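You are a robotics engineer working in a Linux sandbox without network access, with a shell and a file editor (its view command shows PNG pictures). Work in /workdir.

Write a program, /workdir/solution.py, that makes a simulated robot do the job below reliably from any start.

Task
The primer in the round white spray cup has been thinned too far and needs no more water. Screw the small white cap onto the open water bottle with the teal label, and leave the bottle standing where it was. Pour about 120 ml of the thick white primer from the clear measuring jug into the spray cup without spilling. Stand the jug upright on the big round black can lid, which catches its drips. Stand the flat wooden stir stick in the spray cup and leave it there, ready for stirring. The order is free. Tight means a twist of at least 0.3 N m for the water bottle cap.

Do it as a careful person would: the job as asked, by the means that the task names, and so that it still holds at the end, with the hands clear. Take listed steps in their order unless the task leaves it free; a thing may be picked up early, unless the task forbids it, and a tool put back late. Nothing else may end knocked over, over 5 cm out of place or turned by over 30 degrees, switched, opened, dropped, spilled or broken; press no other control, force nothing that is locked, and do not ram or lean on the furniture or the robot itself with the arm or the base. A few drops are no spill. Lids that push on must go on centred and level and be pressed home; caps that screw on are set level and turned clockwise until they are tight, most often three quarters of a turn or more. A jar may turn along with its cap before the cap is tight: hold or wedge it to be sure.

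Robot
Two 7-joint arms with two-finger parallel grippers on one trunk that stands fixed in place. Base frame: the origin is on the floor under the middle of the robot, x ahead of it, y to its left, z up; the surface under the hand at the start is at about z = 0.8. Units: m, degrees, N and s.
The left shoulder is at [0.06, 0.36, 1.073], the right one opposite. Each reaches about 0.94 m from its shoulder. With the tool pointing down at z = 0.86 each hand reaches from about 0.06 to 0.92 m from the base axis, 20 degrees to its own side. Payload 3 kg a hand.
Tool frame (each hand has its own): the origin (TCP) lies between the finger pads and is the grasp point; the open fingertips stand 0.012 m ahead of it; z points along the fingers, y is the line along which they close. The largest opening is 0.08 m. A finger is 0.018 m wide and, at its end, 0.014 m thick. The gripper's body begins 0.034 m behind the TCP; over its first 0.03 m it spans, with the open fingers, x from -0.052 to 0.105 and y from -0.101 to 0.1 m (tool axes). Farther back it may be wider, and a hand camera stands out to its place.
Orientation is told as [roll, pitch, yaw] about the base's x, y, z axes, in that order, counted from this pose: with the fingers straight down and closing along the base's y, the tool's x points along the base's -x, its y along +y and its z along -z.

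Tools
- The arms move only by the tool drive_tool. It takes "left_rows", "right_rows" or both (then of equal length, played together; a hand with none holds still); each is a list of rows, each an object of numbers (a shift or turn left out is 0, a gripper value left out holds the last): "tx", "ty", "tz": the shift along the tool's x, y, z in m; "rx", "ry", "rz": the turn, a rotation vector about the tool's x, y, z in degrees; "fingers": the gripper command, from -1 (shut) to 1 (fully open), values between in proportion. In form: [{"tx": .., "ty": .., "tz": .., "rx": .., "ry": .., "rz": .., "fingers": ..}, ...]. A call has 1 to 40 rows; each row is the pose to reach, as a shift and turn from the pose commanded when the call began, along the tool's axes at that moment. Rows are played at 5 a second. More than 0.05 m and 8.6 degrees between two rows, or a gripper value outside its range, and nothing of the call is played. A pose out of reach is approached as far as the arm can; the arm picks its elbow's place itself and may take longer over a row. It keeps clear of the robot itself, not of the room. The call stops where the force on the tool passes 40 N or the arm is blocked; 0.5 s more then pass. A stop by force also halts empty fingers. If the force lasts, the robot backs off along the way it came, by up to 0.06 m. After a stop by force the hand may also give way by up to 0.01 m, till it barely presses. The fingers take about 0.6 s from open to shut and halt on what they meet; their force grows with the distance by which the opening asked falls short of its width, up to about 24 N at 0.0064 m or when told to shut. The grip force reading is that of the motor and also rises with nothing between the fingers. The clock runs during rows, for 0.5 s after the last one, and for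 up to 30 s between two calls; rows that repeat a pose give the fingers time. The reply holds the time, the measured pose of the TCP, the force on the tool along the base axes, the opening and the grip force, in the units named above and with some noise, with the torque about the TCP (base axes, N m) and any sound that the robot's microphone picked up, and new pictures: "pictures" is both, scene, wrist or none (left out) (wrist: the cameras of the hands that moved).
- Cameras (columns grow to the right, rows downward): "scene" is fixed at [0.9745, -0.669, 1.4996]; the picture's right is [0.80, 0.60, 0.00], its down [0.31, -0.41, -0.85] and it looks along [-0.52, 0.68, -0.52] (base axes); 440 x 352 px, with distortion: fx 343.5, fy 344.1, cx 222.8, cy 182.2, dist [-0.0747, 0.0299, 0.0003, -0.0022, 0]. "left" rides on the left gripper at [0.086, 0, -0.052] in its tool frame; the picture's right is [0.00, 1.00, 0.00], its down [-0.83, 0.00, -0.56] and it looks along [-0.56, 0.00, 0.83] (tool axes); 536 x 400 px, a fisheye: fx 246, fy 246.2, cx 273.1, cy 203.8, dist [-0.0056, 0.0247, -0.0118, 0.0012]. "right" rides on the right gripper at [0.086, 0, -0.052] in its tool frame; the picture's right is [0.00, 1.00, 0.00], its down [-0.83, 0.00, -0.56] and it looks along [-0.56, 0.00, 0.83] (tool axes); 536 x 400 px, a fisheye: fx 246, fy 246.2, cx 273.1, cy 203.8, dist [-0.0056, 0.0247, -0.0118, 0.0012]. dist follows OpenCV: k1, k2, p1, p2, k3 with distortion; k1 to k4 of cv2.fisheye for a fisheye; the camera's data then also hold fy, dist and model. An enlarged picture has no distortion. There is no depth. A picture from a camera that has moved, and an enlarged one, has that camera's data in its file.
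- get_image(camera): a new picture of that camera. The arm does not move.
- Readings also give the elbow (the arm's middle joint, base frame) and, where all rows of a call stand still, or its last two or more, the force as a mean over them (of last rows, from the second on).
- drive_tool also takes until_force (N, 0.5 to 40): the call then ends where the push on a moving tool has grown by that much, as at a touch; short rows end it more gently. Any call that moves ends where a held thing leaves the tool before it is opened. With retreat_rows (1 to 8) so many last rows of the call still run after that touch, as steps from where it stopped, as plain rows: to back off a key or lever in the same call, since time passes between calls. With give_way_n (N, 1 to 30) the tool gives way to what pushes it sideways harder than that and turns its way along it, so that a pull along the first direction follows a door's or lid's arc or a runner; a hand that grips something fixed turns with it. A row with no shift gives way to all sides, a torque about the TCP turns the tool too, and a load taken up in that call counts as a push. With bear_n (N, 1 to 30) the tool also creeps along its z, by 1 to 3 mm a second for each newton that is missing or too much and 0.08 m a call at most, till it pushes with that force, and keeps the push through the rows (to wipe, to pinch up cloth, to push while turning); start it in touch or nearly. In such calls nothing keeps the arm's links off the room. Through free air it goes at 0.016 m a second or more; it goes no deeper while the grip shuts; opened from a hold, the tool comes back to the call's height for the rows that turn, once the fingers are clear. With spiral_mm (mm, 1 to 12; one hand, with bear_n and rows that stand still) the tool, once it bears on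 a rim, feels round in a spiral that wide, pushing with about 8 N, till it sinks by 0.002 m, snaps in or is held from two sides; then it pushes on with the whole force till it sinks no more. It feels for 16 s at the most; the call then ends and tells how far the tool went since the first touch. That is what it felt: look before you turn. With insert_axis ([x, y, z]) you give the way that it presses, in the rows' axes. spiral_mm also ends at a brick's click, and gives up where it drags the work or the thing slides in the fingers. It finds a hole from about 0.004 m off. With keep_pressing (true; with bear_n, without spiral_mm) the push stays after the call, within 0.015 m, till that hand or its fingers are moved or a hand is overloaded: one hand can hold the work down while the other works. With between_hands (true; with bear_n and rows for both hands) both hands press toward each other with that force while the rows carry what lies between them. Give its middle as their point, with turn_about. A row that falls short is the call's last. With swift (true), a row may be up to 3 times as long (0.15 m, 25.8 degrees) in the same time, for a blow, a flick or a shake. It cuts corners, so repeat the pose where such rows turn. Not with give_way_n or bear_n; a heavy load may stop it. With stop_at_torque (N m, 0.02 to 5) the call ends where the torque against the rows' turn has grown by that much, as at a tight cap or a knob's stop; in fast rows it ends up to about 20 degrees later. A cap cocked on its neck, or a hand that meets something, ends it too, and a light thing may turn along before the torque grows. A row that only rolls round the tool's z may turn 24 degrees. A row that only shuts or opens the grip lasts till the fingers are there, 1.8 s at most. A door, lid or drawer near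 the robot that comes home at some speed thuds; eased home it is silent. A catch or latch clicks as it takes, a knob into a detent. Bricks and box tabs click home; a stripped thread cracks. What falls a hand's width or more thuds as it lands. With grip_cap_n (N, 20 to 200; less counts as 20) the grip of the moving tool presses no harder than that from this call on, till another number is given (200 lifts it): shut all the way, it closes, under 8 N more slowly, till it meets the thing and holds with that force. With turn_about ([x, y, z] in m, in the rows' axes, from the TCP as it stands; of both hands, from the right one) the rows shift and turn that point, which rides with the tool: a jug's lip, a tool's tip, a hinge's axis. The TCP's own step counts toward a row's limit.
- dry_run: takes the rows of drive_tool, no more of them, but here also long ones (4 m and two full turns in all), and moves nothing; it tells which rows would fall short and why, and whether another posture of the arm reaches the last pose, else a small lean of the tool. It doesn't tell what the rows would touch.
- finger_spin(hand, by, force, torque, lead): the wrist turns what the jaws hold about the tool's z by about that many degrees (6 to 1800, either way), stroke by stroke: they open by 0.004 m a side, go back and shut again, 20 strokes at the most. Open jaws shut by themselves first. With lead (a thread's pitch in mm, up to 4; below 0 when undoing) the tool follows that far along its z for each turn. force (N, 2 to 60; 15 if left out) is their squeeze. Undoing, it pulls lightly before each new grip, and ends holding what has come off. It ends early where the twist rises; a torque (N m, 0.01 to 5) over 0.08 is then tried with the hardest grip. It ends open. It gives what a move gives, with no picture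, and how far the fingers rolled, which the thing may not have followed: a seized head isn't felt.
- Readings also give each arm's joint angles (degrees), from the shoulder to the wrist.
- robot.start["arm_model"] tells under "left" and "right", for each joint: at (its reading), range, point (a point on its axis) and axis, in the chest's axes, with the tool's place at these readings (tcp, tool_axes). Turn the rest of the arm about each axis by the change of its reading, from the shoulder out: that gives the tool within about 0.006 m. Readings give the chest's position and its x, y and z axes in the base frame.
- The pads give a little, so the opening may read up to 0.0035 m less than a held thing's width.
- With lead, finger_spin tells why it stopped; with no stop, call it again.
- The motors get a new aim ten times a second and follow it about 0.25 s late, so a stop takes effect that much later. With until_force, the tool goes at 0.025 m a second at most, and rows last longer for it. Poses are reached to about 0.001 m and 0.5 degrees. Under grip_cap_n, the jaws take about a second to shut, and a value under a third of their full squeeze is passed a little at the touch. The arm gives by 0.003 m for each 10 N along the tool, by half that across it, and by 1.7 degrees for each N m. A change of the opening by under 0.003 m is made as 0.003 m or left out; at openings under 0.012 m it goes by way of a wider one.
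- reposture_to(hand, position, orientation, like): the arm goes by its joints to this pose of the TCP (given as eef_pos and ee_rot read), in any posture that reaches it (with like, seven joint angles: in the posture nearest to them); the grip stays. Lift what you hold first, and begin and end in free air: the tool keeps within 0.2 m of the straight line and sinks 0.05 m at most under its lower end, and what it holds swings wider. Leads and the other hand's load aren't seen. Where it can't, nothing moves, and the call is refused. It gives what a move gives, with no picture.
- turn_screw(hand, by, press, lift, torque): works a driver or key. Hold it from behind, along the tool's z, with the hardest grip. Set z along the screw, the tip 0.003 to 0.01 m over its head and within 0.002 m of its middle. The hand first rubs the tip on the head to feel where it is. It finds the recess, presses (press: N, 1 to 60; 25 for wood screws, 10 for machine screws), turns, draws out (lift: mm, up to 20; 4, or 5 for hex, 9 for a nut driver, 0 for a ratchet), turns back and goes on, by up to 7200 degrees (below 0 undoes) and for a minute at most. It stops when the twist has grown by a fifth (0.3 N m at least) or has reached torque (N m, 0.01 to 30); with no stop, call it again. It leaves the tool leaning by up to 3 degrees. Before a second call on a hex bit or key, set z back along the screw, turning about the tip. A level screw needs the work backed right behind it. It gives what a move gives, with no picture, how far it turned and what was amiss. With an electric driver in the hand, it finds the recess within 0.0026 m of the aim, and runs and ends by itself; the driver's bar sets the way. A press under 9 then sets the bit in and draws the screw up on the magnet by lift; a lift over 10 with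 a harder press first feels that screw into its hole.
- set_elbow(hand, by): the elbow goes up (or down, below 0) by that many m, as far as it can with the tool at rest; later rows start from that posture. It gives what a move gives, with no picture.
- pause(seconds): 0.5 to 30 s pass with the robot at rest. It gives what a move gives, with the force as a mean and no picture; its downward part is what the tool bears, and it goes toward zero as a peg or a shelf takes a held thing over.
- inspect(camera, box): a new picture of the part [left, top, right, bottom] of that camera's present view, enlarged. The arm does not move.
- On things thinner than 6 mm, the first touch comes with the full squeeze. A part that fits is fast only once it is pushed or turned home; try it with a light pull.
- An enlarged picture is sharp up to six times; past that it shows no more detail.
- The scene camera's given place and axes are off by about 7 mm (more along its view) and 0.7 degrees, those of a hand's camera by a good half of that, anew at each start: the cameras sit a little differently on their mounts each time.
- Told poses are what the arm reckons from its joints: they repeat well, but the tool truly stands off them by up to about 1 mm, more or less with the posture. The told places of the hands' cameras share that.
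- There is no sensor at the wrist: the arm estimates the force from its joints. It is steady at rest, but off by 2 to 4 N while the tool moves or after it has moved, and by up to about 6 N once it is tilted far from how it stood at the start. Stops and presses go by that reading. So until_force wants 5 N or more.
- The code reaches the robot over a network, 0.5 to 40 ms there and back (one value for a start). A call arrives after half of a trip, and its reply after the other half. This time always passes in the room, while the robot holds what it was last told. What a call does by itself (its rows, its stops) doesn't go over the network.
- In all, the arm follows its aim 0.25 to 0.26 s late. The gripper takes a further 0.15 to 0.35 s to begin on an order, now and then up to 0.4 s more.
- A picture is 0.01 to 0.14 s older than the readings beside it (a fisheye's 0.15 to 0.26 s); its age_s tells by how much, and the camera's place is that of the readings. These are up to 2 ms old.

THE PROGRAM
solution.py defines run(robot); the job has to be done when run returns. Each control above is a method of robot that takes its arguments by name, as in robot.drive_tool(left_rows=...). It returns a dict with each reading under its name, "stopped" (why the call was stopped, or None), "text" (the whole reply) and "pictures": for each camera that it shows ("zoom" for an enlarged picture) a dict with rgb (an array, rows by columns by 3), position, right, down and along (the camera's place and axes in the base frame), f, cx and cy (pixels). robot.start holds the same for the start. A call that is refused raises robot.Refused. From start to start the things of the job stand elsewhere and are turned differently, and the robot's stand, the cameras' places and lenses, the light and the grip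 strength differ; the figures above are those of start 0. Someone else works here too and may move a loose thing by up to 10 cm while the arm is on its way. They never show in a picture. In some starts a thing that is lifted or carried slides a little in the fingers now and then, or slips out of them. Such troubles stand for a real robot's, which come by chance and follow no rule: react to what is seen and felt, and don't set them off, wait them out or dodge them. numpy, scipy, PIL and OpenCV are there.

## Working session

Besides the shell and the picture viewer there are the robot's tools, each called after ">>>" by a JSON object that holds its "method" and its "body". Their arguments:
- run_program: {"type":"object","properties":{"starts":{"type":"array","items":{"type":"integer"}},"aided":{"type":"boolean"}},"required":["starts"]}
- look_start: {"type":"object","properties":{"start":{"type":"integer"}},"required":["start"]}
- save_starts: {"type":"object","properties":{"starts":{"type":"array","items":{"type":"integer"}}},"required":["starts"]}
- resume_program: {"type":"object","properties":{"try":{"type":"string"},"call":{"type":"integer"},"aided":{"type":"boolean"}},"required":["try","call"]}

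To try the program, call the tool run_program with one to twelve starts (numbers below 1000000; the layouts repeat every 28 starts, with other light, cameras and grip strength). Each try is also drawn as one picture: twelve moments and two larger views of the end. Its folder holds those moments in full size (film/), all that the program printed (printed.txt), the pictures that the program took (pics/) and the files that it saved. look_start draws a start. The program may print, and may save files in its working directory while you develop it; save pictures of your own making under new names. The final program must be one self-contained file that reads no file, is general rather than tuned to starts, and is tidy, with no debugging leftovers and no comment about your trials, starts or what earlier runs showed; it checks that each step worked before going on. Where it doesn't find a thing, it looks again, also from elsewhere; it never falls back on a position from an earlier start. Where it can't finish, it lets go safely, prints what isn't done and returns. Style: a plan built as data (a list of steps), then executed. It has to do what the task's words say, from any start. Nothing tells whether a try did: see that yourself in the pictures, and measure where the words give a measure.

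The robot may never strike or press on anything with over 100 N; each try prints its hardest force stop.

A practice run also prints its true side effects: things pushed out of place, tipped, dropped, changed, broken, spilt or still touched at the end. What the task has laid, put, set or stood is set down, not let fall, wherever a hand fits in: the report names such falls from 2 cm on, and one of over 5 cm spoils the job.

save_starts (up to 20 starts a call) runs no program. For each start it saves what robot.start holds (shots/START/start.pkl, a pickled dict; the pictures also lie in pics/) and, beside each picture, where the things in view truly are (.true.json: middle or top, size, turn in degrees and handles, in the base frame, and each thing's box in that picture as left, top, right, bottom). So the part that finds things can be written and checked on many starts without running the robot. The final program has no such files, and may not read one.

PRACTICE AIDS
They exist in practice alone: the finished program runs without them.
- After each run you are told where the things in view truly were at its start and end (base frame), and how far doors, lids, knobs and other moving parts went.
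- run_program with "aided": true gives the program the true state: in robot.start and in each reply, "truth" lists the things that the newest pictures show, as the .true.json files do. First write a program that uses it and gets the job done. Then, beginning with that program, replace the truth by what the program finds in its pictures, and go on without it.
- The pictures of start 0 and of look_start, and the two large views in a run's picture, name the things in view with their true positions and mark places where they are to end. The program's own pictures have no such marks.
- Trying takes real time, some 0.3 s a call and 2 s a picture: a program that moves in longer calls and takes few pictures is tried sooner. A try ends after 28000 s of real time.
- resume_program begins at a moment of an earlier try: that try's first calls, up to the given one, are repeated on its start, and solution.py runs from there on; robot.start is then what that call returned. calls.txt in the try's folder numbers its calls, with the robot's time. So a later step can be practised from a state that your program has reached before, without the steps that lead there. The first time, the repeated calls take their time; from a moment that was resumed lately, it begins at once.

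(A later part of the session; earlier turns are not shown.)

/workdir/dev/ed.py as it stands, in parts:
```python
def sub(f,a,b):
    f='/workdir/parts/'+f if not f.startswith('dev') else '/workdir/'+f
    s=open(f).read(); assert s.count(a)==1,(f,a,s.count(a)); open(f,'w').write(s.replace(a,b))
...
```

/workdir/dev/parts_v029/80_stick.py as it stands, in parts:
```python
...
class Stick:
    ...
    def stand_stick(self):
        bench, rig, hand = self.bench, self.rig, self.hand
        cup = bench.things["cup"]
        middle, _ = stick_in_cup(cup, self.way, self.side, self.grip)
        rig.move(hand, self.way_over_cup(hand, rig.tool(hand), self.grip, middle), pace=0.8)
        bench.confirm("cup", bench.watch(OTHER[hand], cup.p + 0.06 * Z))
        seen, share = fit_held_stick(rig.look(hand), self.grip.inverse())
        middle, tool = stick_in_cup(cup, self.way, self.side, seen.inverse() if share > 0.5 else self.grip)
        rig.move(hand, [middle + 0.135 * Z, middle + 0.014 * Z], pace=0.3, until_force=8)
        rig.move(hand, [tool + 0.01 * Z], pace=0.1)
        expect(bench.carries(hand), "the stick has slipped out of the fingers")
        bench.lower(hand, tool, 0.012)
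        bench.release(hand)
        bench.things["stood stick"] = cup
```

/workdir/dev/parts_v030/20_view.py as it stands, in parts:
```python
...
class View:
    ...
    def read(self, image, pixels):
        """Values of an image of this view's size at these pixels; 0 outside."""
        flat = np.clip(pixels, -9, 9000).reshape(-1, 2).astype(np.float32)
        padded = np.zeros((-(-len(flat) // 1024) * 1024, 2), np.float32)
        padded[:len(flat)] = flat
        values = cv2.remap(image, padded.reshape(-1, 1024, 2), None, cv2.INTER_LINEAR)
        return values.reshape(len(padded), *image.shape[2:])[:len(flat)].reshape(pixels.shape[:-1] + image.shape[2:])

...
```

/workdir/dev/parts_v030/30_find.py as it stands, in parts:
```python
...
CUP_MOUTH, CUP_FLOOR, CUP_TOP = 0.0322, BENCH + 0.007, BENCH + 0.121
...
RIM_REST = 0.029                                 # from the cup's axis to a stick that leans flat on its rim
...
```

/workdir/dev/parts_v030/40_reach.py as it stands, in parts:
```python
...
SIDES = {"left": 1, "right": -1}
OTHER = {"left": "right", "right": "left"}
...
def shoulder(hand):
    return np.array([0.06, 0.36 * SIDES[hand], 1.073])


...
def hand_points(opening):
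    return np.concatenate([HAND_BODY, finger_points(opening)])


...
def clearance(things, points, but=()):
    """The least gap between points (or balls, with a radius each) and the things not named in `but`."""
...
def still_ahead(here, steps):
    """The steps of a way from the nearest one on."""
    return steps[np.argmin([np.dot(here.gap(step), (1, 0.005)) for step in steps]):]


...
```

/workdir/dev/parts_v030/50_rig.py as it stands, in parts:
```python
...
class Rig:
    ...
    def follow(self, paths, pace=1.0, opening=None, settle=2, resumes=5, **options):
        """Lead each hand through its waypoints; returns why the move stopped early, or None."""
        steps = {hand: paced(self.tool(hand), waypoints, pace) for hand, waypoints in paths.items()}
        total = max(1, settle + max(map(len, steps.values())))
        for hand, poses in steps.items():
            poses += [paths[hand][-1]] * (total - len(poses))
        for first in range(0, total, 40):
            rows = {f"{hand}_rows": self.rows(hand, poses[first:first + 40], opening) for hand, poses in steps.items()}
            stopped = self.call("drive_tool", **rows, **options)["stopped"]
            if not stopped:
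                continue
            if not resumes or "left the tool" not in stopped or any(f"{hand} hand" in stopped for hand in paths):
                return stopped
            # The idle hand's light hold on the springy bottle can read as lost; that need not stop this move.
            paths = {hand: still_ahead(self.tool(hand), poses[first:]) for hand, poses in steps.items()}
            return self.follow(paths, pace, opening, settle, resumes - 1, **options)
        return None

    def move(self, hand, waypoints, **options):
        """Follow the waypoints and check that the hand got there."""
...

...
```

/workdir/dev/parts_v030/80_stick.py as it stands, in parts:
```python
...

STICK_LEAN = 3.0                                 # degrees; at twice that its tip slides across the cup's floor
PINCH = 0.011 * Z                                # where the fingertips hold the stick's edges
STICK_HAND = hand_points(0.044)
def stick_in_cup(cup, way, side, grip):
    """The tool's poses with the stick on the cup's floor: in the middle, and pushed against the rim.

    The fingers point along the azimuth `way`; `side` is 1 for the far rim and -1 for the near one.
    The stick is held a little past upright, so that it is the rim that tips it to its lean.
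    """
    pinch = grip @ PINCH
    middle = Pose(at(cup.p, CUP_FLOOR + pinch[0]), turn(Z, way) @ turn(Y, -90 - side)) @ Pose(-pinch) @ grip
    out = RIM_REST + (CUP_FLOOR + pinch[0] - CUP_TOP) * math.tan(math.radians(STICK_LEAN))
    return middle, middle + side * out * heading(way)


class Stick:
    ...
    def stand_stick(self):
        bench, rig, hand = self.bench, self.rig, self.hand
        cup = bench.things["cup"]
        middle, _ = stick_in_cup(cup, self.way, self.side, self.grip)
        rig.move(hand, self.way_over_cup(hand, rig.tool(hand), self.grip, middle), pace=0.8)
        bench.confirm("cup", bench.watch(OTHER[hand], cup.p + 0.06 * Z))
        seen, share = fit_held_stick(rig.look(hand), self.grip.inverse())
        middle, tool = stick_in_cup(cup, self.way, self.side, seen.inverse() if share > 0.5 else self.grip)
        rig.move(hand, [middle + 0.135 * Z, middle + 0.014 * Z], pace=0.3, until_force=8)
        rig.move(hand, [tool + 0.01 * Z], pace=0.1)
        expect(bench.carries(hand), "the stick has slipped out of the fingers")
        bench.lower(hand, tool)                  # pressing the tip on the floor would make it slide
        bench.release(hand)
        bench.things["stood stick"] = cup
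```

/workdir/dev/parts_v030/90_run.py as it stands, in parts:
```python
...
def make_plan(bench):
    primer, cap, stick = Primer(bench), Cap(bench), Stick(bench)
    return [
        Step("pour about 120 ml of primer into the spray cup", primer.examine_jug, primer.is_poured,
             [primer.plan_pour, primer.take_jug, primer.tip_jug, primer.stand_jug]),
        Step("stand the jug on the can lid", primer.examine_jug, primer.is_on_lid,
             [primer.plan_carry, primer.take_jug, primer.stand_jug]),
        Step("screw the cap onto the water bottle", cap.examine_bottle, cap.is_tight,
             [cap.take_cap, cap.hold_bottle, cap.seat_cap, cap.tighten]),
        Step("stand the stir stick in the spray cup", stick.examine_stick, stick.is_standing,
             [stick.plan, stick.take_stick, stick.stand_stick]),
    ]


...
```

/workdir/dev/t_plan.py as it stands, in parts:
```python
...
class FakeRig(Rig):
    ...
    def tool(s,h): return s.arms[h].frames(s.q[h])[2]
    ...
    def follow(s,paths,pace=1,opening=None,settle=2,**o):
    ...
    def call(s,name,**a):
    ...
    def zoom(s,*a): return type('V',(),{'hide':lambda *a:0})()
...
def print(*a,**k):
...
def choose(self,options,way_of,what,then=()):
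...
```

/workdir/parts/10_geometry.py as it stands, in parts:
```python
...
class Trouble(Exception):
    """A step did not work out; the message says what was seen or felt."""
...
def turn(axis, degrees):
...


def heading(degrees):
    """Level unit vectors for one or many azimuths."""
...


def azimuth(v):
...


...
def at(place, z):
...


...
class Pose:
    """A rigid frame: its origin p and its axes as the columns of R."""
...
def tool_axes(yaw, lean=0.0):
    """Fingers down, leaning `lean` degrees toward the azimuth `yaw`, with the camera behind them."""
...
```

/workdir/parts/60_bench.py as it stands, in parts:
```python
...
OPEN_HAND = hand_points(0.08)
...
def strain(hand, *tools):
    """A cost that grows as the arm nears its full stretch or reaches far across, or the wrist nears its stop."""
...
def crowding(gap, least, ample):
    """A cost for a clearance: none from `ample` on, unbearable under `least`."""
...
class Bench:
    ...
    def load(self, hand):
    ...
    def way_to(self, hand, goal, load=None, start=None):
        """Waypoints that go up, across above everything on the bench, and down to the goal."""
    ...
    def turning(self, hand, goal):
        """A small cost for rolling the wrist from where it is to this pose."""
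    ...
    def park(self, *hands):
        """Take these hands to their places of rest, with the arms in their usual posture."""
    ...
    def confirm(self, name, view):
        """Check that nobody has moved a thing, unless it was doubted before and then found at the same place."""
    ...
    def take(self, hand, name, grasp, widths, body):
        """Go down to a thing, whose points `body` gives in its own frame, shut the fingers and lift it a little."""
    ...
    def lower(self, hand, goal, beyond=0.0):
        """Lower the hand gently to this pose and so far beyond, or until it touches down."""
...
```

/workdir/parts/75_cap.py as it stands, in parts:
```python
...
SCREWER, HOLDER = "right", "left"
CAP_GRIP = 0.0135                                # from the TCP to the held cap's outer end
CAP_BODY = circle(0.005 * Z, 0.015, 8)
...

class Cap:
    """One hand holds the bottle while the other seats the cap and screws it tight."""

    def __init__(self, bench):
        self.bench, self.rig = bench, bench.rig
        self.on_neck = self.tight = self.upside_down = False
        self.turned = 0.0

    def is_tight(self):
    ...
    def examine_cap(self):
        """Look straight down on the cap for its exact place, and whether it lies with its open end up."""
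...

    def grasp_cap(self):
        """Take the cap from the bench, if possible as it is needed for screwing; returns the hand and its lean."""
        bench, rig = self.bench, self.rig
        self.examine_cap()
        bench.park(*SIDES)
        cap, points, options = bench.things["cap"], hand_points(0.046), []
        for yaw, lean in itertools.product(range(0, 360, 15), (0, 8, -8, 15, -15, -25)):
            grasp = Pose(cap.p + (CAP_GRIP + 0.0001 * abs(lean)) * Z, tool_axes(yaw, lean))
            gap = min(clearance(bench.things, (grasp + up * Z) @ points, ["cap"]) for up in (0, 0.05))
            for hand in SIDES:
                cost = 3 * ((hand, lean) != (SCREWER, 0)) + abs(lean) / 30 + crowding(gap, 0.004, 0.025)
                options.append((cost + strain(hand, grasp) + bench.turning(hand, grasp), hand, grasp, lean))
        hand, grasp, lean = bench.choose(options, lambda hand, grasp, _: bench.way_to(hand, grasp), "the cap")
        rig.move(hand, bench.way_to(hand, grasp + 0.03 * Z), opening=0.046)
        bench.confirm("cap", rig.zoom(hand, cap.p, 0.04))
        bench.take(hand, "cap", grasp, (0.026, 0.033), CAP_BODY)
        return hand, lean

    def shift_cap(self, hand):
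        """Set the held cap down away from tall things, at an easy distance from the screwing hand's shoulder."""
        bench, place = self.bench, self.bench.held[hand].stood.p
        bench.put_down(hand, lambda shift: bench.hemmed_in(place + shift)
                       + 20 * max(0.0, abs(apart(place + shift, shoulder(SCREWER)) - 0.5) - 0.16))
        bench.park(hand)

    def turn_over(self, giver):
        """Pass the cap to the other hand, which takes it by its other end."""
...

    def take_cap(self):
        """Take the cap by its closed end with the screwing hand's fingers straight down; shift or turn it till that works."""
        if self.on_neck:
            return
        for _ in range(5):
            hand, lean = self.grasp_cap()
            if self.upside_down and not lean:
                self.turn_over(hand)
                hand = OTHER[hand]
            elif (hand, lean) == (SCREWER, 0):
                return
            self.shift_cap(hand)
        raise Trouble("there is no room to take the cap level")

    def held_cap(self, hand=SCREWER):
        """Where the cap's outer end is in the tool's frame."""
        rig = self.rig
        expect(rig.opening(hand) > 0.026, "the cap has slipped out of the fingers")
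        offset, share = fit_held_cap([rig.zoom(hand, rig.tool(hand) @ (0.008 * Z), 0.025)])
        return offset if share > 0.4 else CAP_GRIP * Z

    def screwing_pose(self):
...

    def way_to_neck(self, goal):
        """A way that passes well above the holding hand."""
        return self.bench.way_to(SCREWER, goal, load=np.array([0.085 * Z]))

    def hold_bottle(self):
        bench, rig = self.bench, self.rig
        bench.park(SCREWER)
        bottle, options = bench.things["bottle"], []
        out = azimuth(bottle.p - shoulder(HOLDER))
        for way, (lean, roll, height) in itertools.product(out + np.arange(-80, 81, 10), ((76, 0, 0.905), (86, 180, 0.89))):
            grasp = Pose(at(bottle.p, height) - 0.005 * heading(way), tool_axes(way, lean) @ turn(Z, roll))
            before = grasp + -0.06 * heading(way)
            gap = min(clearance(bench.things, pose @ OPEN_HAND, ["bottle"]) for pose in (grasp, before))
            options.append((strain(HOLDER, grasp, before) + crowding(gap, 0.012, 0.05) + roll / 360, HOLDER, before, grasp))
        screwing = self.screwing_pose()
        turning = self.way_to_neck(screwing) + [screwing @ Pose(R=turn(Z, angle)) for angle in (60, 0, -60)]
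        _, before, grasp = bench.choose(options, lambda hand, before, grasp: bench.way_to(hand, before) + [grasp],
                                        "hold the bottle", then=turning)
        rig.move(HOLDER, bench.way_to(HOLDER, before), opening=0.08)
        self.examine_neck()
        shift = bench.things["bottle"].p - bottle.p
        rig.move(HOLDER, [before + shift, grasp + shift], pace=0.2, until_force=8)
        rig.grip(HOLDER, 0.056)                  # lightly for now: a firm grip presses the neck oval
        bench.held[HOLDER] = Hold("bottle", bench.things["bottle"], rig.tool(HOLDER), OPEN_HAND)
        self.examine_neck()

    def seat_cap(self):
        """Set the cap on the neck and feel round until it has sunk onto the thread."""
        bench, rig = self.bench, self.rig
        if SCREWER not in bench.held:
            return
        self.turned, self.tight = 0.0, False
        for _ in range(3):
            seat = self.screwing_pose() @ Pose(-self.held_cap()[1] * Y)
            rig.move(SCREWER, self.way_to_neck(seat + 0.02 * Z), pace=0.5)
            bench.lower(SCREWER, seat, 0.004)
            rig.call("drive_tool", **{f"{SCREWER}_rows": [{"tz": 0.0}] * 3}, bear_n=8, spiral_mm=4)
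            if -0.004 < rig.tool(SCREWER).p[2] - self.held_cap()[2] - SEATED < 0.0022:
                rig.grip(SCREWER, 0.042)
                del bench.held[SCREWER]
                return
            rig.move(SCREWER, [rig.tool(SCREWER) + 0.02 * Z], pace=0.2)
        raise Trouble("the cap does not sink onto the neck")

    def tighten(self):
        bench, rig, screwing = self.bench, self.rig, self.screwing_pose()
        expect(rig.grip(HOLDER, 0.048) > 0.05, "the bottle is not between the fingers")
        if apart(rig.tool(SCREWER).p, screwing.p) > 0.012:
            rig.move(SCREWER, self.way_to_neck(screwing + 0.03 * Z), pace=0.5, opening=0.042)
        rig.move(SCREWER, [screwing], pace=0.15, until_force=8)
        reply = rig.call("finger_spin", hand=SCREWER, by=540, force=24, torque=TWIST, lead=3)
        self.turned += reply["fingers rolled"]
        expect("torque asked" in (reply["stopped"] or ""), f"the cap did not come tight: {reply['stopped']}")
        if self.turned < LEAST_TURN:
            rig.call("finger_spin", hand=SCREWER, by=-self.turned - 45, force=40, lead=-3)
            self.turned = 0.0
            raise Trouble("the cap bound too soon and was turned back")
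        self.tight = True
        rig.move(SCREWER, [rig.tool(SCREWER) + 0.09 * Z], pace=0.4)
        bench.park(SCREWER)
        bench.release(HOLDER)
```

>>> {"method": "resume_program", "body": {"try": "034_start190", "call": 159, "aided": true}}

```text
start 190: the program ran to its end; ended at 415 s after 19 calls; force stops 0; side effects: none; picture: runs/035_start190/film.png
truly, at the start (base frame, m): water bottle middle [0.517, -0.073, 0.899], turned 46.0 degrees; measuring jug middle [0.526, 0.109, 0.872], turned 109.0 degrees; spray cup middle [0.729, 0.075, 0.86], turned 151.0 degrees; primer can lid middle [0.53, 0.33, 0.804], turned -90.0 degrees; stir stick middle [0.385, -0.221, 0.802], turned -77.0 degrees; water bottle cap middle [0.52, -0.2, 0.805], turned -90.0 degrees
truly, at the end (base frame, m): water bottle middle [0.517, -0.071, 0.899], turned 57.0 degrees; measuring jug middle [0.543, 0.325, 0.881], turned -29.0 degrees; spray cup middle [0.73, 0.075, 0.86], turned 151.0 degrees; primer can lid middle [0.53, 0.33, 0.804], turned -90.0 degrees; stir stick middle [0.763, 0.08, 0.956], turned -171.0 degrees; water bottle cap middle [0.517, -0.071, 0.997], turned 50.0 degrees; paint can key middle [0.934, 0.271, 0.803], turned -51.0 degrees; dust sheet middle [1.025, 0.0, 0.8], its own corners [[0.625, 0.62, 0.8], [0.625, -0.62, 0.8], [1.425, -0.62, 0.8], [1.425, 0.62, 0.8]], 100% lying open
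start {'name': 'spray cup', 'centre': [0.73, 0.075, 0.86], 'yaw': 151.0, 'tilt': 0, 'foot_top_z': [0.8, 0.92]} [0.7536 0.0774 1.0602] 0.0269
start {'name': 'stir stick', 'centre': [0.761, 0.078, 0.97], 'yaw': -173.0, 'tilt': 88, 'foot_top_z': [0.817, 1.122]} [0.7536 0.0774 1.0602] 0.0269
start {'name': 'water bottle cap', 'centre': [0.517, -0.071, 0.997], 'yaw': 50.0, 'tilt': 0, 'foot_top_z': [0.992, 1.002]} [0.7536 0.0774 1.0602] 0.0269
lowered {'name': 'stir stick', 'centre': [0.761, 0.078, 0.959], 'yaw': -172.0, 'tilt': 88, 'foot_top_z': [0.806, 1.111]} [0.7531 0.0774 1.0491] 0.0269
open 0.003 {'name': 'stir stick', 'centre': [0.763, 0.08, 0.956], 'yaw': -171.0, 'tilt': 84, 'foot_top_z': [0.804, 1.108]} [0.7531 0.0774 1.0492] 0.0298
open 0.007 {'name': 'stir stick', 'centre': [0.763, 0.08, 0.956], 'yaw': -171.0, 'tilt': 84, 'foot_top_z': [0.804, 1.108]} [0.7531 0.0774 1.0492] 0.0338
open 0.011 {'name': 'stir stick', 'centre': [0.763, 0.08, 0.956], 'yaw': -171.0, 'tilt': 84, 'foot_top_z': [0.804, 1.108]} [0.7531 0.0774 1.0492] 0.0379
open 0.025 {'name': 'stir stick', 'centre': [0.763, 0.08, 0.956], 'yaw': -171.0, 'tilt': 84, 'foot_top_z': [0.804, 1.108]} [0.7531 0.0774 1.0491] 0.0518
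back {'name': 'stir stick', 'centre': [0.763, 0.08, 0.956], 'yaw': -171.0, 'tilt': 84, 'foot_top_z': [0.804, 1.108]} [0.6942 0.0709 1.049 ] 0.0518
wait {'name': 'stir stick', 'centre': [0.763, 0.08, 0.956], 'yaw': -171.0, 'tilt': 84, 'foot_top_z': [0.804, 1.108]} [0.6942 0.0708 1.0491] 0.0518
wait {'name': 'stir stick', 'centre': [0.763, 0.08, 0.956], 'yaw': -171.0, 'tilt': 84, 'foot_top_z': [0.804, 1.108]} [0.6943 0.0708 1.0491] 0.0518
```

```bash
cd /workdir && python - <<'E'
exec(open('dev/ed.py').read())
sub('80_stick.py','''        bench.lower(hand, tool)                  # pressing the tip on the floor would make it slide
''','''        bench.lower(hand, tool, 0.012)
''')
sub('80_stick.py','''STICK_LEAN = 3.0                                 # degrees; at twice that its tip slides across the cup's floor
''','''PAST_RIM = 0.0048                                # gives a lean of 2 to 3 degrees; from 6 on, the tip slides on the floor
''')
sub('80_stick.py','''    out = RIM_REST + (CUP_FLOOR + pinch[0] - CUP_TOP) * math.tan(math.radians(STICK_LEAN))
    return middle, middle + side * out * heading(way)
''','''    return middle, middle + side * (RIM_REST + PAST_RIM) * heading(way)
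''')
E
grep -n "STICK_LEAN" parts/*.py; grep -l "out of reach" runs/0[23]*/log.pkl | wc -l; python - <<'E'
import pickle,glob
n=0
for run in sorted(glob.glob('/workdir/runs/034*')+glob.glob('/workdir/runs/029*')):
    L=pickle.load(open(run+'/log.pkl','rb'))['log']
    for i,c in enumerate(L):
        k=[k for k in c['read'] if 'out of reach' in k]
        if k and c['name']=='drive_tool':
            h=k[0].split()[0]; print(run[-12:],i+1,c['where'][-30:],c['args'],c['read'][k[0]][:110],c['read'][h+'_eef_pos'],'next',L[i+1]['name'] if i+1<len(L) else '')
E
```

```text
5
034_start187 120 clear_hands/park {'left_rows': 40} row 7 (row 7: the arm would meet the other arm; short by 0.012 m and 3.0 degrees) [0.3689, -0.2785, 1.0814] next 
```

```bash
cd /workdir && python - <<'E'
exec(open('dev/ed.py').read())
sub('50_rig.py','''        """Lead each hand through its waypoints; returns why the move stopped early, or None."""''','''        """Lead each hand through its waypoints, as far as it reaches; returns why the robot stopped it, or None."""''')
sub('50_rig.py','''            stopped = self.call("drive_tool", **rows, **options)["stopped"]
            if not stopped:
                continue
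            if not resumes or "left the tool" not in stopped or any(f"{hand} hand" in stopped for hand in paths):
                return stopped
            # The idle hand's light hold on the springy bottle can read as lost; that need not stop this move.
            paths = {hand: still_ahead(self.tool(hand), poses[first:]) for hand, poses in steps.items()}
            return self.follow(paths, pace, opening, settle, resumes - 1, **options)
        return None
''','''            reply = self.call("drive_tool", **rows, **options)
            stopped = reply["stopped"]
            if stopped and resumes and "left the tool" in stopped and not any(f"{hand} hand" in stopped for hand in paths):
                # The idle hand's light hold on the springy bottle can read as lost; that need not stop this move.
                paths = {hand: still_ahead(self.tool(hand), poses[first:]) for hand, poses in steps.items()}
                return self.follow(paths, pace, opening, settle, resumes - 1, **options)
            if stopped or any("out of reach" in key for key in reply):
                return stopped
        return None
''')
s=open('parts/75_cap.py').read()
a=s.index('    def grasp_cap(self):'); b=s.index('    def shift_cap(')
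s=s[:a]+'''    def grasps(self, hands=SIDES, leans=(0, 8, -8, 15, -15, -25)):
        """The ways to take the cap from the bench, each with its cost; the one needed for screwing is cheapest."""
        bench, points = self.bench, hand_points(0.046)
        for yaw, lean in itertools.product(range(0, 360, 15), leans):
            grasp = Pose(bench.things["cap"].p + (CAP_GRIP + 0.0001 * abs(lean)) * Z, tool_axes(yaw, lean))
            gap = min(clearance(bench.things, (grasp + up * Z) @ points, ["cap"]) for up in (0, 0.05))
            for hand in hands:
                cost = 3 * ((hand, lean) != (SCREWER, 0)) + abs(lean) / 30 + crowding(gap, 0.004, 0.025)
                yield cost + strain(hand, grasp) + bench.turning(hand, grasp), hand, grasp, lean

    def choose_grasp(self, *limits):
        options = list(self.grasps(*limits))
        return self.bench.choose(options, lambda hand, grasp, _: high_way(self.bench, hand, grasp), "the cap")

    def grasp_cap(self, hand, grasp):
        bench, rig = self.bench, self.rig
        rig.move(hand, high_way(bench, hand, grasp + 0.03 * Z), opening=0.046)
        bench.confirm("cap", rig.zoom(hand, bench.things["cap"].p, 0.04))
        bench.take(hand, "cap", grasp, (0.026, 0.033), CAP_BODY)

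'''+s[b:]
a=s.index('    def take_cap(self):'); b=s.index('    def held_cap(')
s=s[:a]+'''    def ready_cap(self):
        """Shift or turn the cap until the screwing hand can take it by its closed end, with the fingers straight down."""
        if self.on_neck:
            return
        for _ in range(5):
            self.examine_cap()
            self.bench.park(*SIDES)
            hand, self.grasp, lean = self.choose_grasp()
            if (hand, lean) == (SCREWER, 0) and not self.upside_down:
                return
            self.grasp_cap(hand, self.grasp)
            if self.upside_down and not lean:
                self.turn_over(hand)
                hand = OTHER[hand]
            self.shift_cap(hand)
        raise Trouble("there is no room to take the cap level")

    def take_cap(self):
        if not self.on_neck and SCREWER not in self.bench.held:
            hand, grasp, _ = self.choose_grasp([SCREWER], [0])
            self.grasp_cap(hand, grasp)

'''+s[b:]
a=s.index('    def way_to_neck('); b=s.index('        rig.move(HOLDER, bench.way_to(HOLDER, before), opening=0.08)')
s=s[:a]+'''    def choose_hold(self, *stops):
        """The poses before and at the hold on the bottle that leave the other hand a way by these stops to the neck."""
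        bench, screwing = self.bench, self.screwing_pose()
        bench.park(SCREWER)
        bottle, options, screwer_way = bench.things["bottle"], [], [self.rig.tool(SCREWER)]
        out = azimuth(bottle.p - shoulder(HOLDER))
        for way, (lean, roll, height) in itertools.product(out + np.arange(-80, 81, 10), ((76, 0, 0.905), (86, 180, 0.89))):
            grasp = Pose(at(bottle.p, height) - 0.005 * heading(way), tool_axes(way, lean) @ turn(Z, roll))
            before = grasp + -0.06 * heading(way)
            gap = min(clearance(bench.things, pose @ OPEN_HAND, ["bottle"]) for pose in (grasp, before))
            options.append((strain(HOLDER, grasp, before) + crowding(gap, 0.012, 0.05) + roll / 360, HOLDER, before, grasp))
        for goal in (*stops, screwing):
            screwer_way += high_way(bench, SCREWER, goal, screwer_way[-1])
        screwer_way += [screwing @ Pose(R=turn(Z, angle)) for angle in (60, 0, -60)]
        return bench.choose(options, lambda hand, before, grasp: bench.way_to(hand, before) + [grasp],
                            "hold the bottle", then=screwer_way[1:])[1:]

    def plan_hold(self):
        """Hold the bottle first, so that the cap goes straight to its neck, unless the holding arm would bar the way."""
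        self.hold = None
        if not self.on_neck and not self.barred:
            with contextlib.suppress(Trouble):
                self.hold = self.choose_hold(self.grasp)
        if not self.hold:
            self.take_cap()
            self.hold = self.choose_hold()

    def hold_bottle(self):
        bench, rig, (before, grasp) = self.bench, self.rig, self.hold
        bottle = bench.things["bottle"]
'''+s[b:]
s=s.replace('''        for _ in range(3):
            seat = self.screwing_pose() @ Pose(-self.held_cap()[1] * Y)
            rig.move(SCREWER, self.way_to_neck(seat + 0.02 * Z), pace=0.5)
''','''        rig.move(SCREWER, high_way(bench, SCREWER, self.screwing_pose() + 0.04 * Z), pace=0.6)
        for _ in range(3):
            seat = self.screwing_pose() @ Pose(-self.held_cap()[1] * Y)
            rig.move(SCREWER, [seat + 0.014 * Z], pace=0.3)
''').replace("rig.move(SCREWER, [rig.tool(SCREWER) + 0.02 * Z], pace=0.2)","rig.move(SCREWER, [rig.tool(SCREWER) + 0.035 * Z], pace=0.2)")
s=s.replace("self.way_to_neck(screwing + 0.03 * Z)","high_way(bench, SCREWER, screwing + 0.03 * Z)")
s=s.replace('''class Cap:''','''def high_way(bench, hand, goal, start=None):
    """A way that passes well above a hand that holds the bottle."""
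    return bench.way_to(hand, goal, np.concatenate([OPEN_HAND, [0.085 * Z]]), start)


class Cap:''')
s=s.replace('''        self.on_neck = self.tight = self.upside_down = False
''','''        self.on_neck = self.tight = self.upside_down = self.barred = False
        self.grasp = self.hold = None
''')
s=s.replace('''            hand, grasp, _ = self.choose_grasp([SCREWER], [0])
            self.grasp_cap(hand, grasp)
''','''            self.barred = True                   # till the hand has got to the cap
            hand, grasp, _ = self.choose_grasp([SCREWER], [0])
            self.grasp_cap(hand, grasp)
            self.barred = False
''')
open('parts/75_cap.py','w').write(s)
sub('90_run.py','[cap.take_cap, cap.hold_bottle, cap.seat_cap, cap.tighten]','[cap.ready_cap, cap.plan_hold, cap.hold_bottle, cap.take_cap, cap.seat_cap, cap.tighten]')
E
CAP=1 timeout 570 python -W ignore dev/t_plan.py $(seq 0 27) 2>&1 | cut -c1-200
```

```text
0 the cap[r] 4.4+0.9 l-25 | e place[r] 1.1+0.5 [ 0.51 -0.1 ] | the cap[r] 0.0+0.0 l0 |  bottle[l] 1.1+0.1 | the cap[r] 0.0+0.6 l0 3s
1 the cap[r] 0.3+0.2 l0 | the cap[r] 0.3+0.2 l0 |  bottle[l] 1.7+0.1 1s
2 the cap[r] 4.6+0.8 l-8 | e place[r] 0.5+0.7 [ 0.41 -0.4 ] | the cap[r] 0.0+0.2 l0 |  bottle[l] 0.1+0.3 | the cap[r] 0.0+0.6 l0 | repo 3s
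3 the cap[r] 0.1+0.0 l0 | the cap[r] 0.1+0.0 l0 |  bottle[l] 0.5+0.2 2s
4 the cap[r] 0.1+0.5 l0 |  bottle[l] 0.0+0.0 | the cap[r] 0.3+1.3 l0 2s
5 the cap[r] 4.1+0.3 l-25 | e place[r] 0.3+0.0 [ 0.41 -0.42] | the cap[r] 0.3+0.7 l0 |  bottle[l] 1.4+0.1 | the cap[r] 0.3+0.8 l0 3s
6 the cap[r] 0.1+0.0 l0 |  bottle[l] 0.4+0.0 | the cap[r] 0.1+0.9 l0 1s
7 the cap[r] 4.3+0.7 l-8 | e place[r] 0.6+0.3 [ 0.42 -0.46] | the cap[r] 0.0+0.0 l0 |  bottle[l] 1.2+0.0 | the cap[r] 0.0+0.3 l0 2s
8 the cap[r] 0.0+0.0 l0 |  bottle[l] 0.8+0.1 | the cap[r] 0.0+0.5 l0 1s
9 the cap[r] 0.1+0.6 l0 | the cap[r] 0.1+0.6 l0 |  bottle[l] 1.4+0.0 2s
10 the cap[r] 0.5+0.4 l0 |  bottle[l] 0.4+0.1 | the cap[r] 0.5+1.1 l0 1s
11 the cap[r] 0.2+0.7 l0 |  bottle[l] 1.2+0.0 | the cap[r] 0.3+1.2 l0 1s
12 the cap[r] 0.2+0.0 l0 |  bottle[l] 0.5+0.5 | the cap[r] 0.1+0.5 l0 1s
13 the cap[r] 0.1+0.3 l0 |  bottle[l] 0.8+0.0 | the cap[r] 0.2+0.8 l0 2s
14 the cap[r] 0.3+0.4 l0 | the cap[r] 0.3+0.4 l0 |  bottle[l] 1.9+0.0 2s
15 the cap[r] 4.0+0.3 l-25 | e place[r] 0.4+0.0 [ 0.5  -0.08] | the cap[r] 0.0+0.1 l0 |  bottle[l] 1.0+0.0 | the cap[r] 0.1+0.7 l0 3s
16 the cap[r] 0.6+0.5 l0 | the cap[r] 0.6+0.5 l0 |  bottle[l] 2.2+0.7 2s
17 the cap[l] 5.4+0.9 l-25 | e place[l] 1.3+0.4 [0.43 0.04] | the cap[r] 0.0+0.2 l0 | the cap[r] 0.0+0.2 l0 |  bottle[l] 0.0+0.5 4s
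18 the cap[r] 0.0+0.7 l0 |  bottle[l] 0.0+0.2 | the cap[r] 0.0+1.1 l0 2s
19 the cap[r] 4.5+0.2 l-25 | e place[r] 0.4+0.0 [ 0.47 -0.18] | the cap[r] 0.0+0.0 l0 | the cap[r] 0.0+0.0 l0 |  bottle[l] 1.7+0.0 3s
20 the cap[r] 4.3+0.7 l8 | e place[r] 0.5+0.5 [ 0.41 -0.35] | the cap[r] 0.0+0.2 l0 |  bottle[l] 0.5+0.1 | the cap[r] 0.0+0.7 l0 3s
21 the cap[r] 0.1+0.0 l0 | the cap[r] 0.1+0.0 l0 |  bottle[l] 2.1+0.0 1s
22 the cap[r] 0.1+0.0 l0 |  bottle[l] 0.4+1.4 | the cap[r] 0.3+0.0 l0 1s
23 the cap[r] 0.2+0.0 l0 |  bottle[l] 0.0+0.0 | the cap[r] 0.2+0.5 l0 1s
24 the cap[r] 4.5+0.8 l-25 | e place[r] 1.1+0.4 [ 0.42 -0.4 ] | the cap[r] 0.2+0.3 l0 |  bottle[l] 0.3+0.9 | the cap[r] 0.1+0.3 l0 3s
25 the cap[r] 4.3+0.7 l8 | e place[r] 0.4+0.2 [ 0.49 -0.42] | the cap[r] 0.0+0.0 l0 |  bottle[l] 1.3+0.0 | the cap[r] 0.0+0.3 l0 3s
26 the cap[r] 0.1+0.0 l0 |  bottle[l] 0.0+0.5 | the cap[r] 0.1+0.6 l0 2s
27 the cap[r] 0.8+0.6 l0 | the cap[r] 0.8+0.6 l0 |  bottle[l] 1.0+0.3 2s
```

```bash
cd /workdir && sed -n '18,215p' parts/75_cap.py; dev/build.sh dev/hooks.py
```

```text
def meeting_pose(hand):
    """The hands face each other over the bench, with their fingers crosswise."""
    return Pose((0.46, 0, 1.17), tool_axes(-90 * SIDES[hand], 90) @ turn(Z, 135 + 45 * SIDES[hand]))


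def high_way(bench, hand, goal, start=None):
    """A way that passes well above a hand that holds the bottle."""
    return bench.way_to(hand, goal, np.concatenate([OPEN_HAND, [0.085 * Z]]), start)


class Cap:
    """One hand holds the bottle while the other seats the cap and screws it tight."""

    def __init__(self, bench):
        self.bench, self.rig = bench, bench.rig
        self.on_neck = self.tight = self.upside_down = self.barred = False
        self.grasp = self.hold = None
        self.turned = 0.0

    def is_tight(self):
        return self.on_neck and self.tight

    def examine_bottle(self):
        self.bench.need("bottle")
        self.bench.park(HOLDER)
        self.examine_neck()

    def examine_neck(self):
        """Look straight down on the bottle for its exact place, and whether the cap is on it."""
        bench, bottle = self.bench, self.bench.things["bottle"]
        bench.hover(SCREWER, bottle.p, 1.125)
        view = self.rig.zoom(SCREWER, at(bottle.p, BOTTLE_TOP), 0.033)
        found, strength = fit_round(view, "fitted cap", Pose(at(bottle.p, SEATED)))
        self.on_neck = strength > 0.45 and ring_contrast(view, found, 0.009, 0.02) > 0.4
        if not self.on_neck:
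            found, share = fit_neck(view, bottle, unit(at(self.rig.tool(HOLDER).R[:, 1], 0)))
            expect(share > 0.35, "the bottle is not where it was")
        bench.things["bottle"] = Pose(at(found.p, BENCH))

    def examine_cap(self):
        """Look straight down on the cap for its exact place, and whether it lies with its open end up."""
        bench = self.bench
        bench.need("cap", "bottle")
        cap = bench.things.pop("cap")
        hand = SCREWER if cap.p[1] < 0.1 else HOLDER
        bench.mistaken["cap"] = [(cap.p, 0.02)]          # till the close look bears it out
        bench.park(OTHER[hand])
        bench.hover(hand, cap.p, 1.12)
        view = self.rig.zoom(hand, cap.p, 0.04)
        found, strength = fit_round(view, "cap", cap)
        expect(strength > 0.5, "the cap is not where it was")
        del bench.mistaken["cap"]
        bench.things["cap"], self.upside_down = found, ring_contrast(view, found, 0.0136, 0.0116) > 0.04

    def grasps(self, hands=SIDES, leans=(0, 8, -8, 15, -15, -25)):
        """The ways to take the cap from the bench, each with its cost; the one needed for screwing is cheapest."""
        bench, points = self.bench, hand_points(0.046)
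        for yaw, lean in itertools.product(range(0, 360, 15), leans):
            grasp = Pose(bench.things["cap"].p + (CAP_GRIP + 0.0001 * abs(lean)) * Z, tool_axes(yaw, lean))
            gap = min(clearance(bench.things, (grasp + up * Z) @ points, ["cap"]) for up in (0, 0.05))
            for hand in hands:
                cost = 3 * ((hand, lean) != (SCREWER, 0)) + abs(lean) / 30 + crowding(gap, 0.004, 0.025)
                yield cost + strain(hand, grasp) + bench.turning(hand, grasp), hand, grasp, lean

    def choose_grasp(self, *limits):
        options = list(self.grasps(*limits))
        return self.bench.choose(options, lambda hand, grasp, _: high_way(self.bench, hand, grasp), "the cap")

    def grasp_cap(self, hand, grasp):
        bench, rig = self.bench, self.rig
        rig.move(hand, high_way(bench, hand, grasp + 0.03 * Z), opening=0.046)
        bench.confirm("cap", rig.zoom(hand, bench.things["cap"].p, 0.04))
        bench.take(hand, "cap", grasp, (0.026, 0.033), CAP_BODY)

    def shift_cap(self, hand):
        """Set the held cap down away from tall things, at an easy distance from the screwing hand's shoulder."""
        bench, place = self.bench, self.bench.held[hand].stood.p
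        bench.put_down(hand, lambda shift: bench.hemmed_in(place + shift)
                       + 20 * max(0.0, abs(apart(place + shift, shoulder(SCREWER)) - 0.5) - 0.16))
        bench.park(hand)

    def turn_over(self, giver):
        """Pass the cap to the other hand, which takes it by its other end."""
        bench, rig, taker = self.bench, self.rig, OTHER[giver]
        hold = bench.held[giver]
        rig.move(giver, bench.way_to(giver, meeting_pose(giver)), pace=0.7)
        grasp = Pose(rig.tool(giver) @ (self.held_cap(giver) + (CAP_GRIP - CAP_HEIGHT) * Z), meeting_pose(taker).R)
        rig.move(taker, bench.way_to(taker, grasp @ Pose(-0.08 * Z)), opening=0.046)
        rig.move(taker, [grasp], pace=0.15, until_force=8)
        expect(rig.grip(taker, 0.0) > 0.026, "the other hand did not get hold of the cap")
        bench.held[taker] = hold._replace(grasp=easy_pose(taker, hold.grasp.p))
        bench.release(giver)
        bench.park(giver)

    def ready_cap(self):
        """Shift or turn the cap until the screwing hand can take it by its closed end, with the fingers straight down."""
        if self.on_neck:
            return
        for _ in range(5):
            self.examine_cap()
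            self.bench.park(*SIDES)
            hand, self.grasp, lean = self.choose_grasp()
            if (hand, lean) == (SCREWER, 0) and not self.upside_down:
                return
            self.grasp_cap(hand, self.grasp)
            if self.upside_down and not lean:
                self.turn_over(hand)
                hand = OTHER[hand]
            self.shift_cap(hand)
        raise Trouble("there is no room to take the cap level")

    def take_cap(self):
        if not self.on_neck and SCREWER not in self.bench.held:
            self.barred = True                   # till the hand has got to the cap
            hand, grasp, _ = self.choose_grasp([SCREWER], [0])
            self.grasp_cap(hand, grasp)
            self.barred = False

    def held_cap(self, hand=SCREWER):
        """Where the cap's outer end is in the tool's frame."""
        rig = self.rig
        expect(rig.opening(hand) > 0.026, "the cap has slipped out of the fingers")
        offset, share = fit_held_cap([rig.zoom(hand, rig.tool(hand) @ (0.008 * Z), 0.025)])
        return offset if share > 0.4 else CAP_GRIP * Z

    def screwing_pose(self):
        return easy_pose(SCREWER, at(self.bench.things["bottle"].p, SEATED + CAP_GRIP))

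    def choose_hold(self, *stops):
        """The poses before and at the hold on the bottle that leave the other hand a way by these stops to the neck."""
        bench, screwing = self.bench, self.screwing_pose()
        bench.park(SCREWER)
        bottle, options, screwer_way = bench.things["bottle"], [], [self.rig.tool(SCREWER)]
        out = azimuth(bottle.p - shoulder(HOLDER))
        for way, (lean, roll, height) in itertools.product(out + np.arange(-80, 81, 10), ((76, 0, 0.905), (86, 180, 0.89))):
            grasp = Pose(at(bottle.p, height) - 0.005 * heading(way), tool_axes(way, lean) @ turn(Z, roll))
            before = grasp + -0.06 * heading(way)
            gap = min(clearance(bench.things, pose @ OPEN_HAND, ["bottle"]) for pose in (grasp, before))
            options.append((strain(HOLDER, grasp, before) + crowding(gap, 0.012, 0.05) + roll / 360, HOLDER, before, grasp))
        for goal in (*stops, screwing):
            screwer_way += high_way(bench, SCREWER, goal, screwer_way[-1])
        screwer_way += [screwing @ Pose(R=turn(Z, angle)) for angle in (60, 0, -60)]
        return bench.choose(options, lambda hand, before, grasp: bench.way_to(hand, before) + [grasp],
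                            "hold the bottle", then=screwer_way[1:])[1:]

    def plan_hold(self):
        """Hold the bottle first, so that the cap goes straight to its neck, unless the holding arm would bar the way."""
        self.hold = None
        if not self.on_neck and not self.barred:
            with contextlib.suppress(Trouble):
                self.hold = self.choose_hold(self.grasp)
        if not self.hold:
            self.take_cap()
            self.hold = self.choose_hold()

    def hold_bottle(self):
        bench, rig, (before, grasp) = self.bench, self.rig, self.hold
        bottle = bench.things["bottle"]
        rig.move(HOLDER, bench.way_to(HOLDER, before), opening=0.08)
        self.examine_neck()
        shift = bench.things["bottle"].p - bottle.p
        rig.move(HOLDER, [before + shift, grasp + shift], pace=0.2, until_force=8)
        rig.grip(HOLDER, 0.056)                  # lightly for now: a firm grip presses the neck oval
        bench.held[HOLDER] = Hold("bottle", bench.things["bottle"], rig.tool(HOLDER), OPEN_HAND)
        self.examine_neck()

    def seat_cap(self):
        """Set the cap on the neck and feel round until it has sunk onto the thread."""
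        bench, rig = self.bench, self.rig
        if SCREWER not in bench.held:
            return
        self.turned, self.tight = 0.0, False
        rig.move(SCREWER, high_way(bench, SCREWER, self.screwing_pose() + 0.04 * Z), pace=0.6)
        for _ in range(3):
            seat = self.screwing_pose() @ Pose(-self.held_cap()[1] * Y)
            rig.move(SCREWER, [seat + 0.014 * Z], pace=0.3)
            bench.lower(SCREWER, seat, 0.004)
            rig.call("drive_tool", **{f"{SCREWER}_rows": [{"tz": 0.0}] * 3}, bear_n=8, spiral_mm=4)
            if -0.004 < rig.tool(SCREWER).p[2] - self.held_cap()[2] - SEATED < 0.0022:
                rig.grip(SCREWER, 0.042)
                del bench.held[SCREWER]
                return
            rig.move(SCREWER, [rig.tool(SCREWER) + 0.035 * Z], pace=0.2)
        raise Trouble("the cap does not sink onto the neck")

    def tighten(self):
        bench, rig, screwing = self.bench, self.rig, self.screwing_pose()
        expect(rig.grip(HOLDER, 0.048) > 0.05, "the bottle is not between the fingers")
        if apart(rig.tool(SCREWER).p, screwing.p) > 0.012:
            rig.move(SCREWER, high_way(bench, SCREWER, screwing + 0.03 * Z), pace=0.5, opening=0.042)
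        rig.move(SCREWER, [screwing], pace=0.15, until_force=8)
        reply = rig.call("finger_spin", hand=SCREWER, by=540, force=24, torque=TWIST, lead=3)
        self.turned += reply["fingers rolled"]
        expect("torque asked" in (reply["stopped"] or ""), f"the cap did not come tight: {reply['stopped']}")
        if self.turned < LEAST_TURN:
            rig.call("finger_spin", hand=SCREWER, by=-self.turned - 45, force=40, lead=-3)
            self.turned = 0.0
            raise Trouble("the cap bound too soon and was turned back")
```

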